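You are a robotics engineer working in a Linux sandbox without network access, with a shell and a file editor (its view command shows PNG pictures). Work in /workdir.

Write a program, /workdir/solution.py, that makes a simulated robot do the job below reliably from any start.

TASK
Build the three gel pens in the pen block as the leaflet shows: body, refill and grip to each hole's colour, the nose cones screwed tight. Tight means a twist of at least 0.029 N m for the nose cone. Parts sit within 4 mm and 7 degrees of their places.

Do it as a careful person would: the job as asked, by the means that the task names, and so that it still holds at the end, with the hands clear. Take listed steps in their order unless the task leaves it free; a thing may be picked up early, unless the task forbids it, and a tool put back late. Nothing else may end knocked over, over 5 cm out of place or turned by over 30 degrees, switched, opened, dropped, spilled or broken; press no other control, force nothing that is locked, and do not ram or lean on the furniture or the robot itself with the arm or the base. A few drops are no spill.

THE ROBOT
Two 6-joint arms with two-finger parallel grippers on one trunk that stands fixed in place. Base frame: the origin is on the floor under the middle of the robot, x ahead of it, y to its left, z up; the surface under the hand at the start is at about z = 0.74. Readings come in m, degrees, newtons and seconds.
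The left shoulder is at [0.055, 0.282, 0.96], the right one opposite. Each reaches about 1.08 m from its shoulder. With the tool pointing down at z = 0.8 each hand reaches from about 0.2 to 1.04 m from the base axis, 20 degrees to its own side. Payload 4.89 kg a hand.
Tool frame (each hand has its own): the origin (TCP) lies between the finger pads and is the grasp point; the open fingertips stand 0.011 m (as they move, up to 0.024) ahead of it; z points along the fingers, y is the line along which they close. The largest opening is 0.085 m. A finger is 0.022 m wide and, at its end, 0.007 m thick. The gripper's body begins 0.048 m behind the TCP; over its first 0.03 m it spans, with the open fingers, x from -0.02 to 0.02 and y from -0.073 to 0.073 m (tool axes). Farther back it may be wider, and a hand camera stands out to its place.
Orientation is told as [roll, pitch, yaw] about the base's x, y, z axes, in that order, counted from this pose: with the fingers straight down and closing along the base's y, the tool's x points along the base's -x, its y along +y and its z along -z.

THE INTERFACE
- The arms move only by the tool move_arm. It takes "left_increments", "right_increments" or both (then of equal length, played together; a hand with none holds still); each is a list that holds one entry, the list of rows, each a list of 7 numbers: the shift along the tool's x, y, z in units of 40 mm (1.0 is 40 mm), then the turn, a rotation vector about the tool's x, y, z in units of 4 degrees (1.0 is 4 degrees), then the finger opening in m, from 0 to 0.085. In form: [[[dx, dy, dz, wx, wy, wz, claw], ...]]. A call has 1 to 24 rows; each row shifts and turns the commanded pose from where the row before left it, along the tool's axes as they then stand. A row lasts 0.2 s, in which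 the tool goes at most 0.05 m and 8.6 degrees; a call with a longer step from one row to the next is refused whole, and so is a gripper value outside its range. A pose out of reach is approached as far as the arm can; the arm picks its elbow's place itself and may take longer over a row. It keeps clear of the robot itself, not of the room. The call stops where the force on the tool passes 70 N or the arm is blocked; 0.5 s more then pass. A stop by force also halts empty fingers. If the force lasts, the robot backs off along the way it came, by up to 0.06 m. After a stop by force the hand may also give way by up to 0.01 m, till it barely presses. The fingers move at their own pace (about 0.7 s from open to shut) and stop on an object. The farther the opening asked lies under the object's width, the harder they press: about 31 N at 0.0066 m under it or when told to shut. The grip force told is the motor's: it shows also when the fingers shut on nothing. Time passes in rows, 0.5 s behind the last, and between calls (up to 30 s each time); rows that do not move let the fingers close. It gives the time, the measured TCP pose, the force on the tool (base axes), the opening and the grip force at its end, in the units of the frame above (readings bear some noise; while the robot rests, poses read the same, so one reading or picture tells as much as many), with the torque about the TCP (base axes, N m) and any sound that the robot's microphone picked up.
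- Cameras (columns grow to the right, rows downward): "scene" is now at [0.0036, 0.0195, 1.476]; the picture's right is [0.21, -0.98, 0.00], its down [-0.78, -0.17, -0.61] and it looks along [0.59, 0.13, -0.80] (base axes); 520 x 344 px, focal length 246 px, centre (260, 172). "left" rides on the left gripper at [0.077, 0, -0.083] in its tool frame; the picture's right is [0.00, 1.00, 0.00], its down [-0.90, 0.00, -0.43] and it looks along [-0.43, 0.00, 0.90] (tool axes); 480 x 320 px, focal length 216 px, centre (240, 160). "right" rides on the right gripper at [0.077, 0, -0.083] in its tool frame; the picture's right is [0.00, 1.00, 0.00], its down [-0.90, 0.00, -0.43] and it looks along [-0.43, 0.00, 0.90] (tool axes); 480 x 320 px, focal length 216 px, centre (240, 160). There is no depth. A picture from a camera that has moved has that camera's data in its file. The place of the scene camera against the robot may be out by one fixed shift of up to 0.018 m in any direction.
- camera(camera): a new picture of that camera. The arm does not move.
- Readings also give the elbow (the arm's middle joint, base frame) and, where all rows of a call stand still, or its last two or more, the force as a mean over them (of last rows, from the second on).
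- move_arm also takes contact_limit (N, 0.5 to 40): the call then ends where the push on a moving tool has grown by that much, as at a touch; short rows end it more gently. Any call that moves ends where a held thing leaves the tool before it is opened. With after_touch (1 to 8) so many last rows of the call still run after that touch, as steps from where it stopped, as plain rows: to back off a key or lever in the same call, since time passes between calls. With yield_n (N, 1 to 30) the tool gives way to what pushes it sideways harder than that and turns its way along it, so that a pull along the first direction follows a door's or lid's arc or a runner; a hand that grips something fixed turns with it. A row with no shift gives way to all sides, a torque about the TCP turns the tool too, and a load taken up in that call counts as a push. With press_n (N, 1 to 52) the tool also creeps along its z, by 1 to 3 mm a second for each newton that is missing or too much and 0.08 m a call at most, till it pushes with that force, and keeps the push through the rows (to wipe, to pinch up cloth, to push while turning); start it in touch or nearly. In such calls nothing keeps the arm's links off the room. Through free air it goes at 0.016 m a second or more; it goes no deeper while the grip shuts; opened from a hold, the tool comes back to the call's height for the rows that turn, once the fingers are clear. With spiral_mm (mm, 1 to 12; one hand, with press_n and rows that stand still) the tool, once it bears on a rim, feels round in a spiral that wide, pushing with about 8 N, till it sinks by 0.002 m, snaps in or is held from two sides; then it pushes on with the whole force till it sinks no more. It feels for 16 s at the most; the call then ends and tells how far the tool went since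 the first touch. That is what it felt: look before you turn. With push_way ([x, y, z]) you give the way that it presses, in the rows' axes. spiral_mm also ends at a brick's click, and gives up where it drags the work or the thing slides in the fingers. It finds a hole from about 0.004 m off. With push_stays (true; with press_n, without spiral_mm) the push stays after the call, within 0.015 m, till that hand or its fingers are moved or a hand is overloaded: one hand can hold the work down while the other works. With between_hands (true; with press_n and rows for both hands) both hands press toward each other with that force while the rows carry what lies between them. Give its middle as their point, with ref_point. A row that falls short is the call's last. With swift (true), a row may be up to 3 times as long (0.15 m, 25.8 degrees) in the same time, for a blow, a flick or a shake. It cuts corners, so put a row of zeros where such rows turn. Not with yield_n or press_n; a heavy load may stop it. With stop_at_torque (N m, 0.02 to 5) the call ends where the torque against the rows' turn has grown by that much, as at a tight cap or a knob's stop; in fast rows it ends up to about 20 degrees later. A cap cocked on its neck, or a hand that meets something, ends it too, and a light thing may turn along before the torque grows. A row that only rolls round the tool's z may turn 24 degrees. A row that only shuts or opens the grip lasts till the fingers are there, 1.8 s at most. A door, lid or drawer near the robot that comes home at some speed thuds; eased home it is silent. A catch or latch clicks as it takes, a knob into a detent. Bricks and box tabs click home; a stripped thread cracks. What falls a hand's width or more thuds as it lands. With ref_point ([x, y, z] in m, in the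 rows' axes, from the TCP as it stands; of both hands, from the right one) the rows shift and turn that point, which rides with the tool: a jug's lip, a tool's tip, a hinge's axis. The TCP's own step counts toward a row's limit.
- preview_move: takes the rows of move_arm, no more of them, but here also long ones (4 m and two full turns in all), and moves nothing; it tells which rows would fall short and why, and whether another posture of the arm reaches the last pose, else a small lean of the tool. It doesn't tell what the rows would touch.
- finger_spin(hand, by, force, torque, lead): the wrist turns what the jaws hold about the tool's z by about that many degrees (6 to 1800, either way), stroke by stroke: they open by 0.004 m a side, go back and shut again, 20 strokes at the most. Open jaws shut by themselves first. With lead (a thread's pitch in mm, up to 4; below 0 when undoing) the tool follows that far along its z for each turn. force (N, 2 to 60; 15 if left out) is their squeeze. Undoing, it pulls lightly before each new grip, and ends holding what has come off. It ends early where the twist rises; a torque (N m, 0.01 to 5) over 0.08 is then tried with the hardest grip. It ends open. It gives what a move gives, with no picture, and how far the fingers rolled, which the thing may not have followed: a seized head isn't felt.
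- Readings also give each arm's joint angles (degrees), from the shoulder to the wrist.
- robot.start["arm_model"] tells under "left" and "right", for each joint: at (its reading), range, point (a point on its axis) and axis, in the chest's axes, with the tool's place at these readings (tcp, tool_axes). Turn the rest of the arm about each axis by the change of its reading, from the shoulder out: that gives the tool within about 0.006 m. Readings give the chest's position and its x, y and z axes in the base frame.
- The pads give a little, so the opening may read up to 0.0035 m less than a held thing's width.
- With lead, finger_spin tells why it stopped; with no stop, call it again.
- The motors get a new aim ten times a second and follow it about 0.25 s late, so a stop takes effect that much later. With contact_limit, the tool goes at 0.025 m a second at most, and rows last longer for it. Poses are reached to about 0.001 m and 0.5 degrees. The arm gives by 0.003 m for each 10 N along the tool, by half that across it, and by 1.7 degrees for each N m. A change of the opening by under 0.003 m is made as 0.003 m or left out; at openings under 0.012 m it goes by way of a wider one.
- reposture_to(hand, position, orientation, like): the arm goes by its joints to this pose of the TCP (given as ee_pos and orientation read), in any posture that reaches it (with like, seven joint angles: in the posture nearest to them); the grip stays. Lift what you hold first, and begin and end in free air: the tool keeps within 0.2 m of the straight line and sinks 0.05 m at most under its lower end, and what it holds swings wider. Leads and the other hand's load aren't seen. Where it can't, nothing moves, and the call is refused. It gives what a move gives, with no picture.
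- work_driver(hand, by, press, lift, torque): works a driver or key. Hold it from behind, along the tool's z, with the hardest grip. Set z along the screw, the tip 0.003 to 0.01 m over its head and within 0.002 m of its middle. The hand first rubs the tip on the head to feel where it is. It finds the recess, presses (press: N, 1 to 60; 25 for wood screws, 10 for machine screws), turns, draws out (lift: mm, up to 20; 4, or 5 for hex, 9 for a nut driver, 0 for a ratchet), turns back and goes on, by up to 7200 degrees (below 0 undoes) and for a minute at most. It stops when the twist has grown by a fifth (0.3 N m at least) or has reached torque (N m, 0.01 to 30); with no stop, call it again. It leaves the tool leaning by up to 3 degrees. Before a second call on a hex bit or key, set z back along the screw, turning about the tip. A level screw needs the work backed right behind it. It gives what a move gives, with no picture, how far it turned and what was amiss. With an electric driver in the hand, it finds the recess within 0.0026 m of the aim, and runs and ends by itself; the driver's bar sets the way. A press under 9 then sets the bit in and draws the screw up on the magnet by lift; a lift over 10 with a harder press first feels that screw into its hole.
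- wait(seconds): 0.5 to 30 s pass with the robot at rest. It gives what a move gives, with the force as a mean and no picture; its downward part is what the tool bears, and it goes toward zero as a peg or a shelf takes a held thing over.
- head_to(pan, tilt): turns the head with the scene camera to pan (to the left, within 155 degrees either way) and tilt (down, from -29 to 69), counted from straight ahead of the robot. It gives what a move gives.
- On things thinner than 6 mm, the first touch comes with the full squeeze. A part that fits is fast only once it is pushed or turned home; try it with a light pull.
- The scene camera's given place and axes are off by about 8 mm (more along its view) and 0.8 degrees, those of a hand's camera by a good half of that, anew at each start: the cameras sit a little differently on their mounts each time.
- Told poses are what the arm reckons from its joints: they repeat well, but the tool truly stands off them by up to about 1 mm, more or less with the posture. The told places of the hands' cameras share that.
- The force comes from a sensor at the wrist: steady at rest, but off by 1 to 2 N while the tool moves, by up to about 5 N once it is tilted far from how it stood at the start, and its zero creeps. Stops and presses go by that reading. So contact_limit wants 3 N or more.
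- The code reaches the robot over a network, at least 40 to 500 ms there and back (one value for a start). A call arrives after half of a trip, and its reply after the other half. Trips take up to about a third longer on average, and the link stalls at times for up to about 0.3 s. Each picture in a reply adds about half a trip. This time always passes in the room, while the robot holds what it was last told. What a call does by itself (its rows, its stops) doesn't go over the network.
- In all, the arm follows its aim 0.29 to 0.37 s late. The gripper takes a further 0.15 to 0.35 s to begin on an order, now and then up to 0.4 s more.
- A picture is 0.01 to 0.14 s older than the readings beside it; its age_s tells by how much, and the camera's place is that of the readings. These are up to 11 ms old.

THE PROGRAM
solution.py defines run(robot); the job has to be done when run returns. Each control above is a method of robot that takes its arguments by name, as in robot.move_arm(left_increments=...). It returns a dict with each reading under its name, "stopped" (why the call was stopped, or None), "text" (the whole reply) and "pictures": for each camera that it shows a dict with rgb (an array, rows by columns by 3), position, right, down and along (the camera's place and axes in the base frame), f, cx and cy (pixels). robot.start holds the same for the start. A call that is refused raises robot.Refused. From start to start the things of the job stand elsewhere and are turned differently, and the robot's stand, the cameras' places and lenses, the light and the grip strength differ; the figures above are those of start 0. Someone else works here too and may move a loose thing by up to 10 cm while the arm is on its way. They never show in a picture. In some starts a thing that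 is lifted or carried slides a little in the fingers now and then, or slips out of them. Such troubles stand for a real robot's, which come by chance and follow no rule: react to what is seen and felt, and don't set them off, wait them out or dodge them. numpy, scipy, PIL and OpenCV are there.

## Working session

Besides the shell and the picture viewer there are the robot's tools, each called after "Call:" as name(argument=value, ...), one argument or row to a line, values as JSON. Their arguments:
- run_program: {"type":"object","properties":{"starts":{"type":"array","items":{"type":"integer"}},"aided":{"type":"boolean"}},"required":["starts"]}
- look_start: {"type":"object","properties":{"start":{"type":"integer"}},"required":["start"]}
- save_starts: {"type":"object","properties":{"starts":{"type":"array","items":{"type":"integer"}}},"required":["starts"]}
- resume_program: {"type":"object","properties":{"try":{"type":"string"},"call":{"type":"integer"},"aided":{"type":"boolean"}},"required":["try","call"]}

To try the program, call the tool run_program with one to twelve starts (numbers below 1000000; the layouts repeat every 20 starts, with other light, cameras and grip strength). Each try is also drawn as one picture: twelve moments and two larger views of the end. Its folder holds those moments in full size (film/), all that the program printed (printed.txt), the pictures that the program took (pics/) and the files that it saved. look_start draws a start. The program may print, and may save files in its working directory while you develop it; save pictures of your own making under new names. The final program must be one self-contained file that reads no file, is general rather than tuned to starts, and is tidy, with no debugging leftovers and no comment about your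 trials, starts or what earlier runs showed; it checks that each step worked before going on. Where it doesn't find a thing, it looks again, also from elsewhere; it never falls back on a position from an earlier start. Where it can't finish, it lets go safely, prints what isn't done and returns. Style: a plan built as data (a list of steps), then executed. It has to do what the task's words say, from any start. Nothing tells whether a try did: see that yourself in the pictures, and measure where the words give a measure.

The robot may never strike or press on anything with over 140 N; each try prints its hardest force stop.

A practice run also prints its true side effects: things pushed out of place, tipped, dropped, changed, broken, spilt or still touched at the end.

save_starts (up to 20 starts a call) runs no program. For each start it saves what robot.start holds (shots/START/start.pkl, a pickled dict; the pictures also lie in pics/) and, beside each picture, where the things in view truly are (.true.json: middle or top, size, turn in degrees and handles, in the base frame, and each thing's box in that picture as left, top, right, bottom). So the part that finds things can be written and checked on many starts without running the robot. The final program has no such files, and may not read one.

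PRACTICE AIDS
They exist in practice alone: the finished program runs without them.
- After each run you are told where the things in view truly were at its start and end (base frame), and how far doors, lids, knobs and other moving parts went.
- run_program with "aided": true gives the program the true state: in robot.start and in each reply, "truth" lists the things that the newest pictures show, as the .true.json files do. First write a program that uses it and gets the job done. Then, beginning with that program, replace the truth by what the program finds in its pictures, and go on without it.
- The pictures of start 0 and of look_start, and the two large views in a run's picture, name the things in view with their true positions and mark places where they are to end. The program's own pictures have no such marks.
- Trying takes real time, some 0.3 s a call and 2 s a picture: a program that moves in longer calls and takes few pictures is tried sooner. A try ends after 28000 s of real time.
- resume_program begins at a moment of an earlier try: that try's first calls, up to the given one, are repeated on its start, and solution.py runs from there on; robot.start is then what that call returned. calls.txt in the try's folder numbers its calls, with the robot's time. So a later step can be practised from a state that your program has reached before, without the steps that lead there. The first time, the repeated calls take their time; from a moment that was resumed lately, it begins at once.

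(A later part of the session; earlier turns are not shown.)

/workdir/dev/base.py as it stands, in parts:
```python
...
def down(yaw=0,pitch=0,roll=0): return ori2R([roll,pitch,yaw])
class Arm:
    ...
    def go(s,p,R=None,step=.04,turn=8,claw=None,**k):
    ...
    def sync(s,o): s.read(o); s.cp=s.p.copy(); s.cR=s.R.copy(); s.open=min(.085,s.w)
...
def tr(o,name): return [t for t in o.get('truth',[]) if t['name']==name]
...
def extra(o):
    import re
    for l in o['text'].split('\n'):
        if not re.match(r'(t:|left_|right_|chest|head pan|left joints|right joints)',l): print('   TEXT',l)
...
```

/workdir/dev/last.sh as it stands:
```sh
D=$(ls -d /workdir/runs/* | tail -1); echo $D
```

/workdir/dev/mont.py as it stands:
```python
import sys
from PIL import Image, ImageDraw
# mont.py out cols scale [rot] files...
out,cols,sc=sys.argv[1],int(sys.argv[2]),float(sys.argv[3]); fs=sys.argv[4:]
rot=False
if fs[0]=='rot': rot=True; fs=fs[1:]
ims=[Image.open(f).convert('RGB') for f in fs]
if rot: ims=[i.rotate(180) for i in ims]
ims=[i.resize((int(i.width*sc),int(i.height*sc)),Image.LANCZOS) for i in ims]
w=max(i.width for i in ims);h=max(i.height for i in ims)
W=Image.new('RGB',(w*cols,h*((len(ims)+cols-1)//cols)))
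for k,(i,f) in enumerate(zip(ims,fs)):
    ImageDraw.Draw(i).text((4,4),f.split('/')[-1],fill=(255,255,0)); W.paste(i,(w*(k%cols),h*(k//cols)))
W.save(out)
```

Call:
run_program(
  starts=[0],
  aided=true,
)

```text
start 0: the program ran to its end; ended at 155 s after 104 calls; force stops 0; side effects: none; picture: runs/010_start0/film.png
truly, at the start (base frame, m): pen block middle [0.489, 0.162, 0.761], turned -112.0 degrees; gel pen body middle [0.537, 0.38, 0.766], turned -162.0 degrees; gel refill middle [0.608, -0.149, 0.808], turned 94.0 degrees; pen grip middle [0.603, -0.022, 0.754], turned 124.0 degrees; gel pen body middle [0.58, 0.393, 0.766], turned -162.0 degrees; gel refill middle [0.601, -0.059, 0.808], turned 94.0 degrees; pen grip middle [0.574, -0.059, 0.764], turned 90.0 degrees; gel pen body middle [0.494, 0.366, 0.766], turned -162.0 degrees; gel refill middle [0.605, -0.104, 0.808], turned 94.0 degrees; pen grip middle [0.559, -0.199, 0.746], turned -11.0 degrees; nose cone middle [0.526, -0.037, 0.755], turned 128.0 degrees; nose cone middle [0.53, -0.111, 0.755], turned -178.0 degrees; nose cone middle [0.573, -0.124, 0.755], turned -53.0 degrees; pen rest middle [0.536, 0.38, 0.752], turned -72.0 degrees; gel pen leaflet middle [0.78, 0.237, 0.873], turned -101.0 degrees; pen parts board middle [0.555, -0.108, 0.76], turned -86.0 degrees
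truly, at the end (base frame, m): pen block middle [0.489, 0.162, 0.761], turned -112.0 degrees; gel pen body middle [0.576, 0.362, 0.758], turned -87.0 degrees; gel refill middle [0.608, -0.149, 0.808], turned 94.0 degrees; pen grip middle [0.603, -0.022, 0.754], turned 124.0 degrees; gel pen body middle [0.574, 0.45, 0.746], turned 66.0 degrees; gel refill middle [0.603, -0.061, 0.808], turned 94.0 degrees; pen grip middle [0.574, -0.059, 0.764], turned 90.0 degrees; gel pen body middle [0.468, 0.111, 0.818], turned -37.0 degrees; gel refill middle [0.466, 0.054, 0.743], turned 65.0 degrees; pen grip middle [0.56, -0.193, 0.752], turned -108.0 degrees; nose cone middle [0.468, 0.111, 0.892], turned 150.0 degrees; nose cone middle [0.53, -0.111, 0.755], turned -178.0 degrees; nose cone middle [0.573, -0.124, 0.755], turned -53.0 degrees; pen rest middle [0.55, 0.341, 0.756], turned -60.0 degrees; pen parts board middle [0.555, -0.108, 0.76], turned -86.0 degrees; gel pen leaflet middle [0.78, 0.237, 0.873], turned -101.0 degrees
0.1 ] f [-0.7 -0.3 -1.1] w 0.0281
right go [ 0.5281 -0.0354  0.7956] err mm [-0.1  0.1  0.3] deg [0.06 0.04 0.03] f [-0.7 -0.3 -1.2] w 0.0281
right go [ 0.5281 -0.0354  0.7756] err mm [0.4 0.3 0.1] deg [ 0.12 -0.04  0.03] f [-0.6 -0.3 -1.3] w 0.0281
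right grip 0.0 -> 0.0129 30.4 [-0.8  0.1  0.3] [ 0.5285 -0.0349  0.776 ]
  truth nose cone ([0.526, -0.037, 0.755], 129.0, 103) tcp [ 0.5285 -0.0349  0.776 ] w 0.0129 30.4
right go [ 0.5281 -0.0354  0.9556] err mm [ 0.4  0.3 -0.4] deg [ 0.12 -0.04  0.03] f [-0.9 -0.1 -1.6] w 0.0129
  truth nose cone ([0.526, -0.036, 0.935], 129.0, 104) tcp [ 0.5285 -0.0351  0.9552] w 0.0129 30.4
right go [ 0.455  -0.0087  0.9688] err mm [-0.3  0.1  0.1] deg [-0.19 -0.12 -0.03] f [ 0.3  0.  -0.4] w 0.0129
right go [0.458  0.0931 0.9182] err mm [-0.2 -0.3  0.2] deg [-0.11  0.    0.02] f [ 1.   0.1 -0.1] w 0.0129
right go [0.458  0.0931 0.9112] err mm [-0.  -0.1  0.3] deg [-0.03 -0.05  0.02] f [0.5 0.4 0.1] w 0.0129
  truth nose cone ([0.468, 0.111, 0.912], 150.0, 1) tcp [0.458  0.093  0.9115] w 0.0129 30.8
  truth nose cone ([0.468, 0.111, 0.912], 150.0, 1) tcp [0.429  0.2188 0.9521] w 0.0847 0.0
right go [0.458  0.0931 0.9032] err mm [-0.1 -0.3  0.1] deg [-0.03 -0.05  0.02] f [0.8 0.7 0.1] w 0.0129
right go [0.458  0.0931 0.8972] err mm [-0.  -0.2 -0.5] deg [-0.03 -0.05  0.12] f [ 0.1  0.3 -0.5] w 0.0129
right go [0.458  0.0931 0.8932] err mm [-0.2 -0.1  0. ] deg [-0.03 -0.05  0.02] f [0.5 0.7 0.1] w 0.0129
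right go [0.458  0.0931 0.8902] err mm [-0.1 -0.2  0.9] deg [ 0.17 -0.1   0.1 ] f [0.6 1.  3.2] w 0.0129
stopped stopped in row 2 (right hand): the force on the tool changed by as much as was asked; the commanded pose now l
right go [0.458  0.0931 0.8872] err mm [-0.2 -0.1  3.9] deg [ 0.09 -0.05  0.1 ] f [0.8 1.2 2.2] w 0.0129
   TEXT stopped in row 2 (right hand): the force on the tool changed by as much as was asked; the commanded pose now lies on the row's line, as far along as the tool got
  truth nose cone ([0.467, 0.111, 0.892], 150.0, 0) tcp [0.4578 0.093  0.8911] w 0.0129 31.0
  truth nose cone ([0.467, 0.111, 0.892], 150.0, 0) tcp [0.429  0.2188 0.9521] w 0.0847 0.0
right grip 0.028 -> 0.0281 0.0 [1.  0.6 0.5] [0.4577 0.093  0.8911]
right go [0.4408 0.0636 0.9122] err mm [-0.4  0.3 -0.2] deg [ 0.09 -0.05  0.1 ] f [0.5 0.4 0. ] w 0.0281
  truth nose cone ([0.468, 0.111, 0.892], 150.0, 0) tcp [0.4404 0.0639 0.912 ] w 0.0281 0.0
  truth nose cone ([0.468, 0.111, 0.892], 150.0, 0) tcp [0.429  0.2188 0.9521] w 0.0847 0.0
```

```bash
cd /workdir; D=$(sh dev/last.sh); echo $D; tail -1 $D/calls.txt; head -38 $D/printed.txt | cut -c1-150; python3 dev/mont.py view/a.png 4 1.0 $(ls $D/pics/*.png | tail -12)
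```

```text
/workdir/runs/010_start0
104 154.7 s camera
  truth gel refill ([0.466, 0.054, 0.743], 65.0, 90) tcp [0.429  0.2188 0.9521] w 0.0847 0.0
asked 0.009
  truth pen grip ([0.559, -0.198, 0.747], -12.0, 88) tcp [ 0.5588 -0.2012  0.7666] w 0.0089 9.0
     0.0096 0.1 stopped in row 3 (right hand): the held thing left the tool; the commanded pose is now the measured one
     0.0096 0.0 None
     0.0096 0.0 None
     0.0096 0.0 None
  truth pen grip ([0.564, -0.193, 0.752], -88.0, 64) tcp [ 0.559  -0.2006  0.7861] w 0.0096 0.0
asked 0.006
  truth pen grip ([0.561, -0.193, 0.753], -102.0, 65) tcp [ 0.5591 -0.2012  0.7668] w 0.0085 9.0
     0.0085 8.8 None
     0.0085 8.7 None
     0.0085 8.5 None
     0.0085 8.9 None
  truth pen grip ([0.561, -0.193, 0.771], -101.0, 65) tcp [ 0.5588 -0.201   0.7855] w 0.0085 8.9
asked 0.0
  truth pen grip ([0.56, -0.193, 0.753], -100.0, 64) tcp [ 0.5588 -0.201   0.7661] w 0.0067 30.2
     0.0067 30.8 None
     0.0067 30.6 None
     0.0067 30.7 None
     0.0067 30.6 None
  truth pen grip ([0.56, -0.193, 0.773], -100.0, 64) tcp [ 0.5585 -0.2016  0.7865] w 0.0067 30.6
asked 0.009
  truth pen grip ([0.561, -0.193, 0.752], -99.0, 64) tcp [ 0.5589 -0.2009  0.7671] w 0.0089 6.6
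     0.0089 6.8 None
     0.0089 6.9 None
     0.0089 6.1 None
     0.0089 6.0 None
  truth pen grip ([0.561, -0.192, 0.771], -99.0, 64) tcp [ 0.559  -0.2003  0.7857] w 0.0089 6.0
asked 0.0
  truth pen grip ([0.561, -0.193, 0.752], -107.0, 62) tcp [ 0.5587 -0.2007  0.7666] w 0.0067 30.4
     0.0067 30.6 None
     0.0067 31.0 None
     0.0067 30.9 None
     0.0067 31.4 None
  truth pen grip ([0.561, -0.194, 0.771], -107.0, 62) tcp [ 0.5592 -0.2017  0.786 ] w 0.0067 31.4
right go [ 0.526 -0.037  0.95 ] err mm [0.2 0.5 0.3] deg [-0.22 -0.04 -0.1 ] f [0.1 0.1 0. ] w 0.0281
right go [ 0.5281 -0.0354  0.8756] err mm [-0.7 -0.3  0.7] deg [ 0.06 -0.08  0.1 ] f [-0.7 -0.3 -1.1] w 0.0281
```

View /workdir/view/a.png

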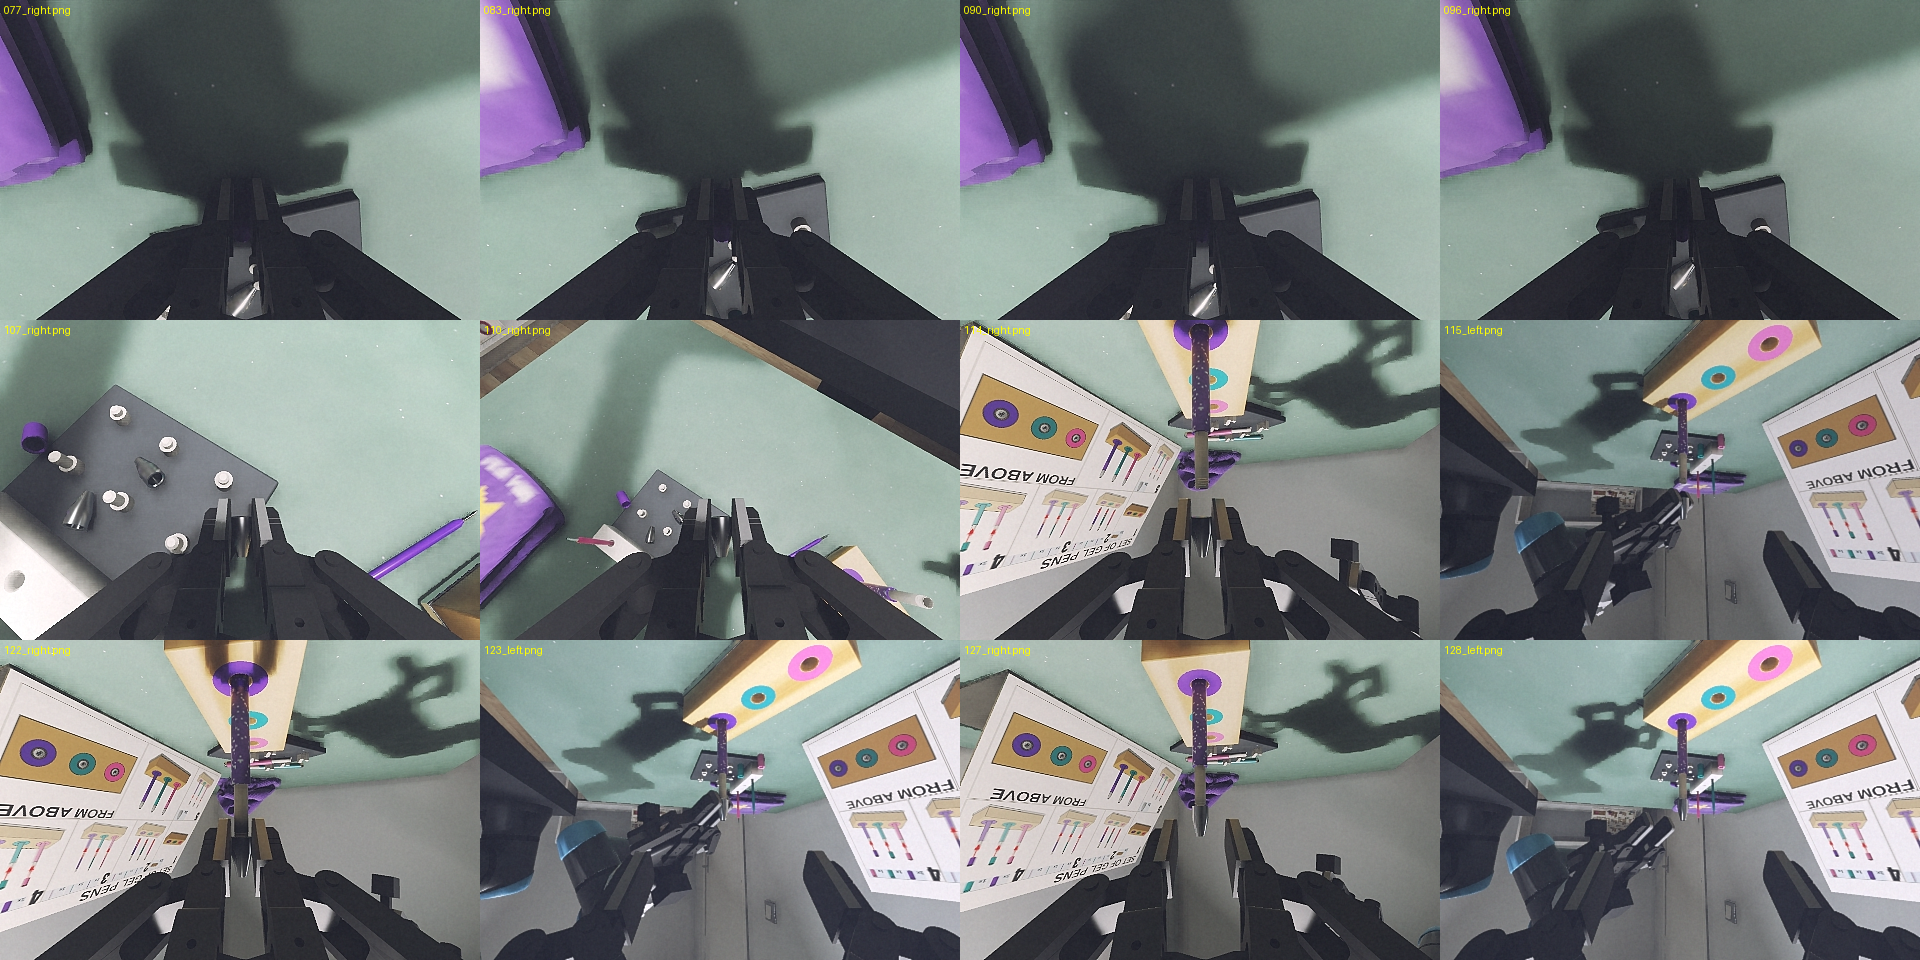

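```bash
cd /workdir; D=$(sh dev/last.sh); head -23 $D/calls.txt | tr '\n' ';'; echo; head -23 runs/009_start0/calls.txt | tr '\n' ';'; ls $D/film; python3 - <<EOF
from PIL import Image
import glob
fs=sorted(glob.glob('$D/film/*.png'))[:4]
W=Image.new('RGB',(1600,900))
for k,f in enumerate(fs):
    im=Image.open(f); print(im.size); w,h=im.size
    W.paste(im.crop((int(w*.2),int(h*.15),int(w*.75),int(h*.65))).resize((800,450),Image.LANCZOS),(800*(k%2),450*(k//2)))
W.save('view/a.png')
EOF
```

```text
1 2.5 s move_arm;2 4.5 s move_arm;3 6.7 s move_arm;4 8.2 s move_arm;5 10.6 s move_arm;6 13.1 s move_arm;7 15.0 s move_arm;8 16.0 s move_arm;9 17.4 s move_arm;10 18.8 s move_arm;11 20.3 s move_arm;12 22.6 s move_arm;13 23.9 s move_arm;14 25.9 s move_arm;15 28.6 s move_arm;16 30.0 s move_arm;17 32.4 s move_arm;18 34.5 s move_arm;19 35.9 s move_arm;20 40.8 s move_arm;21 42.4 s move_arm;22 44.4 s move_arm;23 44.4 s camera;
1 2.6 s move_arm;2 4.5 s move_arm;3 6.7 s move_arm;4 8.2 s move_arm;5 10.6 s move_arm;6 13.0 s move_arm;7 15.0 s move_arm;8 16.0 s move_arm;9 17.6 s move_arm;10 18.9 s move_arm;11 20.5 s move_arm;12 22.0 s move_arm;13 23.4 s move_arm;14 25.4 s move_arm;15 28.1 s move_arm;16 29.7 s move_arm;17 32.0 s move_arm;18 34.2 s move_arm;19 35.5 s move_arm;20 40.5 s move_arm;21 42.1 s move_arm;22 44.0 s move_arm;23 44.1 s camera;00_0s.png
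01_13s.png
02_30s.png
03_42s.png
04_55s.png
05_66s.png
06_84s.png
07_96s.png
08_109s.png
09_122s.png
10_146s.png
11_155s.png
(640, 400)
(640, 400)
(640, 400)
(640, 400)
```

View /workdir/view/a.png

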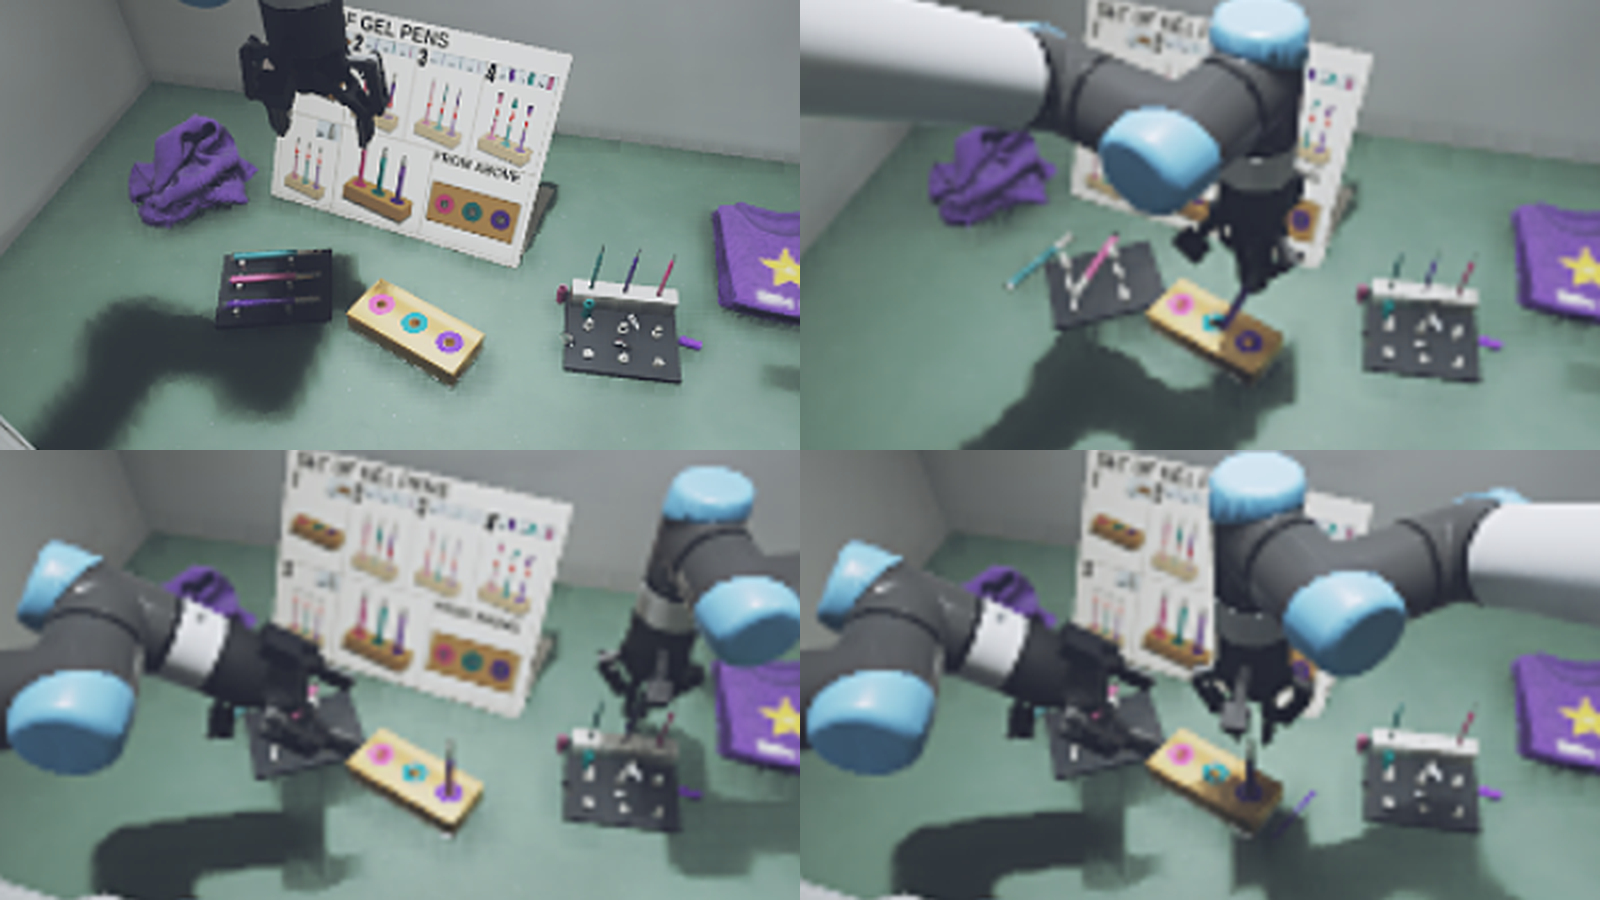

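```bash
cd /workdir; cat > dev/e9.py <<'EOF'
import builtins
def run(robot):
    global print
    say=builtins.print; quiet=lambda *a,**k:None; print=quiet
    L=Arm(robot,'left'); Rr=Arm(robot,'right')
    up=np.array([0,0,1.])
    def T():
        o=robot.camera(camera='left'); r={}
        for n in ('nose cone','gel pen body'):
            t=min(tr(o,n),key=lambda t:np.linalg.norm(np.array(t['centre'])-[.468,.111,.86])); r[n]=t
        say('  truth',[(t['centre'],t['yaw'],t['tilt']) for t in r.values()],'tcp',Rr.p,Rr.o['right_orientation'],'w',Rr.w,Rr.o['right_ft_force'],Rr.o['right_moment']); return r['nose cone']
    t=T(); x,y,z=t['centre']
    Rr.go(Rr.p+.06*up); Rr.go([x,y,.96],down(0)); Rr.go([x,y,z-.011+.0245+.001],step=.006,contact_limit=5); T()
    print=say
    for i in range(7):
        o=robot.finger_spin(hand='right',by=300,force=15,lead=1.0); Rr.sync(o); extra(o); say(o['t'],o['stopped'],[ (k,v) for k,v in o.items() if not k.startswith(('left','right','chest','head','text','truth','pictures','t','stopped'))]); T()
EOF
cat dev/base.py dev/e9.py > solution.py
```

```text
(no output)
```

Call:
resume_program(
  try="010_start0",
  call=104,
  aided=true,
)

```text
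start 0: the program ran to its end; ended at 347 s after 19 calls; force stops 0; side effects: none; picture: runs/011_start0/film.png
truly, at the start (base frame, m): pen block middle [0.489, 0.162, 0.761], turned -112.0 degrees; gel pen body middle [0.537, 0.38, 0.766], turned -162.0 degrees; gel refill middle [0.608, -0.149, 0.808], turned 94.0 degrees; pen grip middle [0.603, -0.022, 0.754], turned 124.0 degrees; gel pen body middle [0.58, 0.393, 0.766], turned -162.0 degrees; gel refill middle [0.601, -0.059, 0.808], turned 94.0 degrees; pen grip middle [0.574, -0.059, 0.764], turned 90.0 degrees; gel pen body middle [0.494, 0.366, 0.766], turned -162.0 degrees; gel refill middle [0.605, -0.104, 0.808], turned 94.0 degrees; pen grip middle [0.559, -0.199, 0.746], turned -11.0 degrees; nose cone middle [0.526, -0.037, 0.755], turned 128.0 degrees; nose cone middle [0.53, -0.111, 0.755], turned -178.0 degrees; nose cone middle [0.573, -0.124, 0.755], turned -53.0 degrees; pen rest middle [0.536, 0.38, 0.752], turned -72.0 degrees; gel pen leaflet middle [0.78, 0.237, 0.873], turned -101.0 degrees; pen parts board middle [0.555, -0.108, 0.76], turned -86.0 degrees
truly, at the end (base frame, m): pen block middle [0.489, 0.162, 0.761], turned -112.0 degrees; gel pen body middle [0.576, 0.362, 0.758], turned -87.0 degrees; pen grip middle [0.603, -0.022, 0.754], turned 124.0 degrees; gel pen body middle [0.574, 0.45, 0.746], turned 66.0 degrees; gel refill middle [0.603, -0.061, 0.808], turned 94.0 degrees; pen grip middle [0.574, -0.059, 0.764], turned 90.0 degrees; gel pen body middle [0.467, 0.111, 0.818], turned 153.0 degrees; gel refill middle [0.466, 0.054, 0.743], turned 65.0 degrees; pen grip middle [0.56, -0.193, 0.752], turned -108.0 degrees; nose cone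 middle [0.467, 0.111, 0.891], turned -154.0 degrees; nose cone middle [0.53, -0.111, 0.755], turned -178.0 degrees; nose cone middle [0.573, -0.124, 0.755], turned -53.0 degrees; pen rest middle [0.55, 0.341, 0.756], turned -60.0 degrees; pen parts board middle [0.555, -0.108, 0.76], turned -86.0 degrees; gel pen leaflet middle [0.78, 0.237, 0.873], turned -101.0 degrees
  truth [([0.468, 0.111, 0.892], 150.0, 0), ([0.468, 0.111, 0.818], -37.0, 0)] tcp [0.4406 0.064  0.9119] [0.0, -58.1, 60.1] w 0.0281 [0.6, 0.9, -0.1] [-0.06, 0.05, -0.03]
  truth [([0.468, 0.111, 0.892], 150.0, 0), ([0.468, 0.111, 0.818], -37.0, 0)] tcp [0.4685 0.1109 0.9064] [0.0, 0.2, -0.3] w 0.0281 [-0.4, -0.1, 0.5] [0.0, -0.05, 0.0]
   TEXT fingers rolled: 300.0
   TEXT strokes: 4
191.1 None [('fingers rolled', 300.0), ('strokes', 4)]
  truth [([0.468, 0.111, 0.892], -150.0, 0), ([0.468, 0.111, 0.818], 53.0, 0)] tcp [0.4685 0.111  0.9069] [-0.4, 0.2, 60.0] w 0.0196 [-0.4, 0.3, 0.1] [-0.06, -0.05, 0.0]
   TEXT fingers rolled: 300.0
   TEXT strokes: 3
211.3 None [('fingers rolled', 300.0), ('strokes', 3)]
  truth [([0.468, 0.112, 0.892], -91.0, 0), ([0.468, 0.112, 0.818], -127.0, 0)] tcp [0.4687 0.1121 0.907 ] [-0.3, -0.1, -59.9] w 0.0196 [0.0, 0.0, 0.0] [-0.02, -0.01, 0.0]
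   TEXT fingers rolled: 300.0
   TEXT strokes: 3
239.5 None [('fingers rolled', 300.0), ('strokes', 3)]
  truth [([0.468, 0.112, 0.892], -32.0, 0), ([0.468, 0.112, 0.818], -10.0, 0)] tcp [0.4687 0.1119 0.9071] [-0.7, 0.4, 0.2] w 0.0196 [0.4, 0.1, -0.2] [-0.04, 0.05, 0.01]
   TEXT fingers rolled: 300.0
   TEXT strokes: 4
269.1 None [('fingers rolled', 300.0), ('strokes', 4)]
  truth [([0.468, 0.111, 0.891], 27.0, 0), ([0.468, 0.111, 0.818], 175.0, 0)] tcp [0.4684 0.1123 0.9073] [-0.4, 0.9, 60.3] w 0.0196 [-0.1, 0.5, 0.0] [-0.08, -0.05, 0.0]
   TEXT fingers rolled: 300.0
   TEXT strokes: 3
289.2 None [('fingers rolled', 300.0), ('strokes', 3)]
  truth [([0.468, 0.112, 0.891], 86.0, 0), ([0.468, 0.112, 0.818], -32.0, 0)] tcp [0.4682 0.113  0.9076] [-1.0, -0.5, -59.5] w 0.0196 [0.2, 0.5, -0.2] [-0.07, 0.01, 0.0]
   TEXT fingers rolled: 300.0
   TEXT strokes: 3
317.6 None [('fingers rolled', 300.0), ('strokes', 3)]
  truth [([0.467, 0.112, 0.891], 146.0, 0), ([0.467, 0.112, 0.818], 73.0, 0)] tcp [0.4677 0.1131 0.9067] [-1.0, 0.7, 0.6] w 0.0196 [-0.2, 0.2, 0.1] [-0.04, -0.05, 0.0]
   TEXT fingers rolled: 300.0
   TEXT strokes: 4
347.1 None [('fingers rolled', 300.0), ('strokes', 4)]
  truth [([0.467, 0.111, 0.891], -154.0, 0), ([0.467, 0.111, 0.818], 153.0, 0)] tcp [0.4682 0.1143 0.9064] [-0.2, 1.6, 60.5] w 0.0196 [0.0, -0.1, -0.5] [0.01, -0.02, 0.0]
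```

```bash
cd /workdir; ls; ls dev runs view | head -120; cat dev/base.py; cat dev/e9.py
```

```text
dev
pics
runs
shots
solution.py
start0
view
dev:
base.py
e1.py
e2.py
e3.py
e4.py
e5.py
e6.py
e7.py
e8.py
e9.py
last.sh
mont.py

runs:
002_start0
003_start0
004_start0
005_start0
006_start0
007_start0
008_start17
008_start2
008_start3
008_start4
008_start7
008_start8
009_start0
010_start0
011_start0

view:
a.png
b.png
m0.png
m12.png
m16.png
m4.png
m8.png
s0_left.png
s0_right.png
s0_scene.png
import numpy as np, cv2, time, pickle
from scipy.spatial.transform import Rotation as Rot
R0=np.diag([-1.,1.,-1.])
def ori2R(o): return Rot.from_euler('xyz',o,degrees=True).as_matrix()@R0
def R2ori(R): return Rot.from_matrix(R@R0).as_euler('xyz',degrees=True)
def rot(axis,deg):
    a=np.array(axis,float); return Rot.from_rotvec(a/np.linalg.norm(a)*np.radians(deg)).as_matrix()
def down(yaw=0,pitch=0,roll=0): return ori2R([roll,pitch,yaw])
class Arm:
    def __init__(s,robot,name):
        s.r=robot; s.n=name; s.read(robot.start); s.open=robot.start[name+'_opening']; s.open=min(s.open,.085); s.cp=s.p.copy(); s.cR=s.R.copy()
        if robot.start[name+'_grasp_force']>5: s.open=0.
    def read(s,o):
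        s.o=o; s.p=np.array(o[s.n+'_ee_pos']); s.R=ori2R(o[s.n+'_orientation']); s.f=np.array(o[s.n+'_ft_force']); s.w=o[s.n+'_opening']
    def rows(s,p0,R0_,p,R,step=.04,turn=8,claw=None):
        claw=s.open if claw is None else claw
        rv=Rot.from_matrix(R0_.T@R).as_rotvec()
        n=max(1,int(np.ceil(max(np.linalg.norm(p-p0)/step,np.degrees(np.linalg.norm(rv))/turn))))
        out=[];Rc=R0_
        for i in range(n):
            d=Rc.T@(p-p0)/n
            out.append([*map(float,d/.04),*map(float,np.degrees(rv)/n/4),float(claw)])
            Rc=Rc@Rot.from_rotvec(rv/n).as_matrix()
        return out
    def play(s,rows,**k):
        for i in range(0,len(rows),24):
            o=s.r.move_arm(**{s.n+'_increments':[rows[i:i+24]]},**k); s.read(o); s.open=rows[min(i+23,len(rows)-1)][6]
            if o['stopped']: print('stopped',o['stopped'][:110]); break
        return o
    def go(s,p,R=None,step=.04,turn=8,claw=None,**k):
        R=s.cR if R is None else R; p=np.array(p,float)
        o=s.play(s.rows(s.cp,s.cR,p,R,step,turn,claw),**k)
        if o['stopped'] or 'press_n' in k:
            d=p-s.cp; d=d/max(np.linalg.norm(d),1e-9); s.cp=s.p.copy() if 'press_n' in k else s.cp+d*(d@(s.p-s.cp))
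        else:
            s.cp=p.copy(); s.cR=R.copy()
            if 'contact_limit' not in k: s.cp+=.5*(s.p-p); s.cR=Rot.from_rotvec(.5*Rot.from_matrix(s.R@R.T).as_rotvec()).as_matrix()@R
        print(s.n,'go',np.round(p,4),'err mm',np.round((s.p-p)*1000,1),'deg',np.round(np.degrees(Rot.from_matrix(s.R@R.T).as_rotvec()),2),'f',s.f,'w',s.w)
        return o
    def sync(s,o): s.read(o); s.cp=s.p.copy(); s.cR=s.R.copy(); s.open=min(.085,s.w)
    def grip(s,w,n=1):
        o=s.play([[0,0,0,0,0,0,w]]*n); print(s.n,'grip',w,'->',s.w,o[s.n+'_grasp_force'],s.f,s.p); return o
    def cam(s):
        o=s.r.camera(camera=s.n); return o['pictures'][s.n]
def campose(target,dist,R):
    c=np.array([.077,0,-.083]); al=np.array([-.43,0,.903])
    return np.array(target)-R@(c+al*dist)
def tr(o,name): return [t for t in o.get('truth',[]) if t['name']==name]
def show(o,*names):
    for n in names:
        for t in tr(o,n): print('   truth',n,t['centre'],t['yaw'],t['tilt'],t['foot_top_z'])
def look_at(target,cam,R):
    pass
def gop(A,P,g,R,**k):
    return A.go(np.array(P)-R@np.array(g),R,**k)

def extra(o):
    import re
    for l in o['text'].split('\n'):
        if not re.match(r'(t:|left_|right_|chest|head pan|left joints|right joints)',l): print('   TEXT',l)
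def near(o,name,p):
    t=min(tr(o,name),key=lambda t:np.linalg.norm(np.array(t['centre'])-p)); print('   truth',name,t['centre'],t['yaw'],t['tilt'],t['foot_top_z']); return t
import builtins
def run(robot):
    global print
    say=builtins.print; quiet=lambda *a,**k:None; print=quiet
    L=Arm(robot,'left'); Rr=Arm(robot,'right')
    up=np.array([0,0,1.])
    def T():
        o=robot.camera(camera='left'); r={}
        for n in ('nose cone','gel pen body'):
            t=min(tr(o,n),key=lambda t:np.linalg.norm(np.array(t['centre'])-[.468,.111,.86])); r[n]=t
        say('  truth',[(t['centre'],t['yaw'],t['tilt']) for t in r.values()],'tcp',Rr.p,Rr.o['right_orientation'],'w',Rr.w,Rr.o['right_ft_force'],Rr.o['right_moment']); return r['nose cone']
    t=T(); x,y,z=t['centre']
    Rr.go(Rr.p+.06*up); Rr.go([x,y,.96],down(0)); Rr.go([x,y,z-.011+.0245+.001],step=.006,contact_limit=5); T()
    print=say
    for i in range(7):
        o=robot.finger_spin(hand='right',by=300,force=15,lead=1.0); Rr.sync(o); extra(o); say(o['t'],o['stopped'],[ (k,v) for k,v in o.items() if not k.startswith(('left','right','chest','head','text','truth','pictures','t','stopped'))]); T()
```

```bash
cd /workdir; cat dev/mont.py dev/last.sh; python3 -c "
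import pickle
s=pickle.load(open('shots/0/start.pkl','rb'))
for k,v in s.items():
    if k=='pictures':
        for c,p in v.items(): print(c,{a:b for a,b in p.items() if a!='rgb'})
    else: print(k,v)
"; cat shots/0/pics/000_scene.true.json | head -c 5000
```

```text
import sys
from PIL import Image, ImageDraw
# mont.py out cols scale [rot] files...
out,cols,sc=sys.argv[1],int(sys.argv[2]),float(sys.argv[3]); fs=sys.argv[4:]
rot=False
if fs[0]=='rot': rot=True; fs=fs[1:]
ims=[Image.open(f).convert('RGB') for f in fs]
if rot: ims=[i.rotate(180) for i in ims]
ims=[i.resize((int(i.width*sc),int(i.height*sc)),Image.LANCZOS) for i in ims]
w=max(i.width for i in ims);h=max(i.height for i in ims)
W=Image.new('RGB',(w*cols,h*((len(ims)+cols-1)//cols)))
for k,(i,f) in enumerate(zip(ims,fs)):
    ImageDraw.Draw(i).text((4,4),f.split('/')[-1],fill=(255,255,0)); W.paste(i,(w*(k%cols),h*(k//cols)))
W.save(out)
D=$(ls -d /workdir/runs/* | tail -1); echo $D
stopped None
text t: 0.0
left_ee_pos: [0.5402, 0.2693, 1.0327]
left_orientation: [0.0, 0.0, 0.0]
left_ft_force: [0.0, 0.0, 0.0]
left_moment: [0.0, 0.0, 0.0]
left_opening: 0.0851
left_grasp_force: 0.1
left_joint angles: [2.0, 1.2, 0.0, 105.1, 106.3, 90.0, 2.0]
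left_elbow: [0.0689, 0.413, 1.3851]
right_ee_pos: [0.5249, -0.2762, 1.0631]
right_orientation: [0.1, 0.0, 0.0]
right_ft_force: [0.0, 0.0, 0.0]
right_moment: [0.0, 0.0, 0.0]
right_opening: 0.0851
right_grasp_force: 0.0
right_joint angles: [1.1, -2.1, 0.0, 103.9, 101.7, 89.9, 1.1]
right_elbow: [0.044, -0.4129, 1.3851]
chest position: [0.0001, 0.0, 0.9601]
chest axes: [[1.0, 0.0, 0.0], [0.0, 1.0, 0.0], [0.0, 0.0, 1.0]]
head pan, tilt: [12.3, 52.7]
t 0.0
left_ee_pos [0.5402, 0.2693, 1.0327]
left_orientation [0.0, 0.0, 0.0]
left_ft_force [0.0, 0.0, 0.0]
left_moment [0.0, 0.0, 0.0]
left_opening 0.0851
left_grasp_force 0.1
left_joint angles [2.0, 1.2, 0.0, 105.1, 106.3, 90.0, 2.0]
left_elbow [0.0689, 0.413, 1.3851]
right_ee_pos [0.5249, -0.2762, 1.0631]
right_orientation [0.1, 0.0, 0.0]
right_ft_force [0.0, 0.0, 0.0]
right_moment [0.0, 0.0, 0.0]
right_opening 0.0851
right_grasp_force 0.0
right_joint angles [1.1, -2.1, 0.0, 103.9, 101.7, 89.9, 1.1]
right_elbow [0.044, -0.4129, 1.3851]
chest position [0.0001, 0.0, 0.9601]
chest axes [[1.0, 0.0, 0.0], [0.0, 1.0, 0.0], [0.0, 0.0, 1.0]]
head pan, tilt [12.3, 52.7]
scene {'position': array([0.0036, 0.0195, 1.476 ]), 'right': array([ 0.2129, -0.9771,  0.    ]), 'down': array([-0.7768, -0.1693, -0.6065]), 'along': array([ 0.5926,  0.1292, -0.7951]), 'f': 245.9, 'cx': 260.0, 'cy': 172.0, 'age_s': 0.035}
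right {'position': array([ 0.4491, -0.2763,  1.1447]), 'right': array([1.0e-04, 1.0e+00, 4.6e-03]), 'down': array([ 0.9035, -0.0021,  0.4287]), 'along': array([ 0.4288,  0.0041, -0.9034]), 'f': 215.7, 'cx': 240.0, 'cy': 160.0, 'age_s': 0.025}
left {'position': array([0.4636, 0.2695, 1.1151]), 'right': array([6.0e-04, 1.0e+00, 1.3e-03]), 'down': array([ 0.9033, -0.0011,  0.429 ]), 'along': array([ 4.290e-01,  9.000e-04, -9.033e-01]), 'f': 215.7, 'cx': 240.0, 'cy': 160.0, 'age_s': 0.016}
arm_model {'left': {'at': [1.97, 1.23, 0.0, 105.07, 106.26, 89.96, 1.96], 'range': [[-170.0, 170.0], [-95.0, 112.0], [0.0, 0.0], [2.0, 164.0], [-66.0, 273.0], [-170.0, 170.0], [-175.0, 175.0]], 'point': [[0.06, 0.42, 0.0], [0.0553, 0.2821, 0.0], [0.0553, 0.2821, 0.0], [0.0689, 0.4127, 0.4249], [0.4449, 0.3998, 0.3149], [0.4406, 0.2728, 0.3149], [0.5404, 0.2694, 0.2148]], 'axis': [[0.0, 0.0, -1.0], [0.0343, 0.9994, 0.0], [0.0, 0.0, 0.0], [0.0343, 0.9994, 0.0], [-0.0343, -0.9994, 0.0], [0.9994, -0.0343, -0.0007], [0.0007, 0.0007, 1.0]], 'slides': [False, False, False, False, False, False, False], 'tcp': [0.5403, 0.2693, 0.0728], 'tool_axes': [[-1.0, 0.0001, 0.0007], [0.0001, 1.0, -0.0007], [-0.0007, -0.0007, -1.0]]}, 'right': {'at': [1.13, -2.15, 0.0, 103.85, 101.67, 89.85, 1.1], 'range': [[-170.0, 170.0], [-95.0, 112.0], [0.0, 0.0], [2.0, 164.0], [-66.0, 273.0], [-170.0, 170.0], [-175.0, 175.0]], 'point': [[0.06, -0.42, 0.0], [0.0573, -0.282, 0.0], [0.0573, -0.282, 0.0], [0.0439, -0.4133, 0.4247], [0.4277, -0.4057, 0.3452], [0.4252, -0.2788, 0.3452], [0.5251, -0.2765, 0.2451]], 'axis': [[0.0, 0.0, 1.0], [-0.0198, 0.9998, 0.0], [0.0, 0.0, 0.0], [-0.0198, 0.9998, 0.0], [0.0198, -0.9998, 0.0], [-0.9998, -0.0198, 0.0006], [-0.0007, 0.0025, -1.0]], 'slides': [False, False, False, False, False, False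, False], 'tcp': [0.525, -0.2762, 0.1031], 'tool_axes': [[-1.0, -0.0005, 0.0007], [-0.0005, 1.0, 0.0025], [-0.0007, 0.0025, -1.0]]}}
{"time_s": 0.0, "things": [{"name": "pen block", "centre": [0.489, 0.162, 0.761], "size": [0.172, 0.077, 0.042], "yaw": -112.0, "tilt": 0, "foot_top_z": [0.74, 0.782], "box": [227, 158, 279, 201]}, {"name": "gel pen body", "centre": [0.537, 0.38, 0.766], "size": [0.012, 0.011, 0.132], "yaw": -162.0, "tilt": 90, "foot_top_z": [0.76, 0.772], "box": [181, 155, 217, 160]}, {"name": "gel refill", "centre": [0.608, -0.149, 0.808], "size": [0.006, 0.006, 0.111], "yaw": 94.0, "tilt": 0, "foot_top_z": [0.753, 0.864]}, {"name": "pen grip", "centre": [0.603, -0.022, 0.754], "size": [0.013, 0.013, 0.028], "yaw": 124.0, "tilt": 0, "foot_top_z": [0.74, 0.768]}, {"name": "gel pen body", "centre": [0.58, 0.393, 0.766], "size": [0.012, 0.011, 0.132], "yaw": -162.0, "tilt": 90, "foot_top_z": [0.76, 0.772], "box": [182, 147, 217, 152]}, {"name": "gel refill", "centre": [0.601, -0.059, 0.808], "size": [0.006, 0.006, 0.111], "yaw": 94.0, "tilt": 0, "foot_top_z": [0.753, 0.864]}, {"name": "pen grip", "centre": [0.574, -0.059, 0.764], "size": [0.013, 0.013, 0.028], "yaw": 90.0, "tilt": 0, "foot_top_z": [0.75, 0.778]}, {"name": "gel pen body", "centre": [0.494, 0.366, 0.766], "size": [0.012, 0.011, 0.132], "yaw": -162.0, "tilt": 90, "foot_top_z": [0.76, 0.772], "box": [179, 165, 217, 170]}, {"name": "gel refill", "centre": [0.605, -0.104, 0.808], "size": [0.006, 0.006, 0.111], "yaw": 94.0, "tilt": 0, "foot_top_z": [0.753, 0.864]}, {"name": "pen grip", "centre": [0.559, -0.199, 0.746], "size": [0.013, 0.013, 0.028], "yaw": -11.0, "tilt": 90, "foot_top_z": [0.737, 0.755], "box": [352, 180, 361, 186]}, {"name": "nose cone", "centre": [0.526, -0.037, 0.755], "size": [0.013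, 0.012, 0.022], "yaw": 128.0, "tilt": 103, "foot_top_z": [0.747, 0.764]}, {"name": "nose cone", "centre": [0.53, -0.111, 0.755], "size": [0.013, 0.012, 0.022], "yaw": -178.0, "tilt": 103, "foot_top_z": [0.744, 0.766]}, {"name": "nose cone", "centre": [0.573, -0.124, 0.755], "size": [0.013, 0.012, 0.022], "yaw": -53.0, "tilt": 103, "foot_top_z": [0.747, 0.764]}, {"name": "pen rest", "centre": [0.536, 0.38, 0.752], "size": [0.16, 0.135, 0.024], "yaw": -72.0, "tilt": 0, "foot_top_z": [0.74, 0.764], "box": [177, 147, 221, 178]}, {"name": "gel pen leaflet", "centre": [0.78, 0.237, 0.873], "size": [0.42, 0.193, 0.265], "yaw": -101.0, "tilt": 0, "foot_top_z": [0.74, 1.005], "box": [198, 54, 312, 155]}, {"name": "pen parts board", "centre": [0.555, -0.108, 0.76], "size": [0.15, 0.135, 0.04], "yaw": -86.0, "tilt": 0, "foot_top_z": [0.74, 0.78], "box": [308, 158, 353, 199]}]}
```

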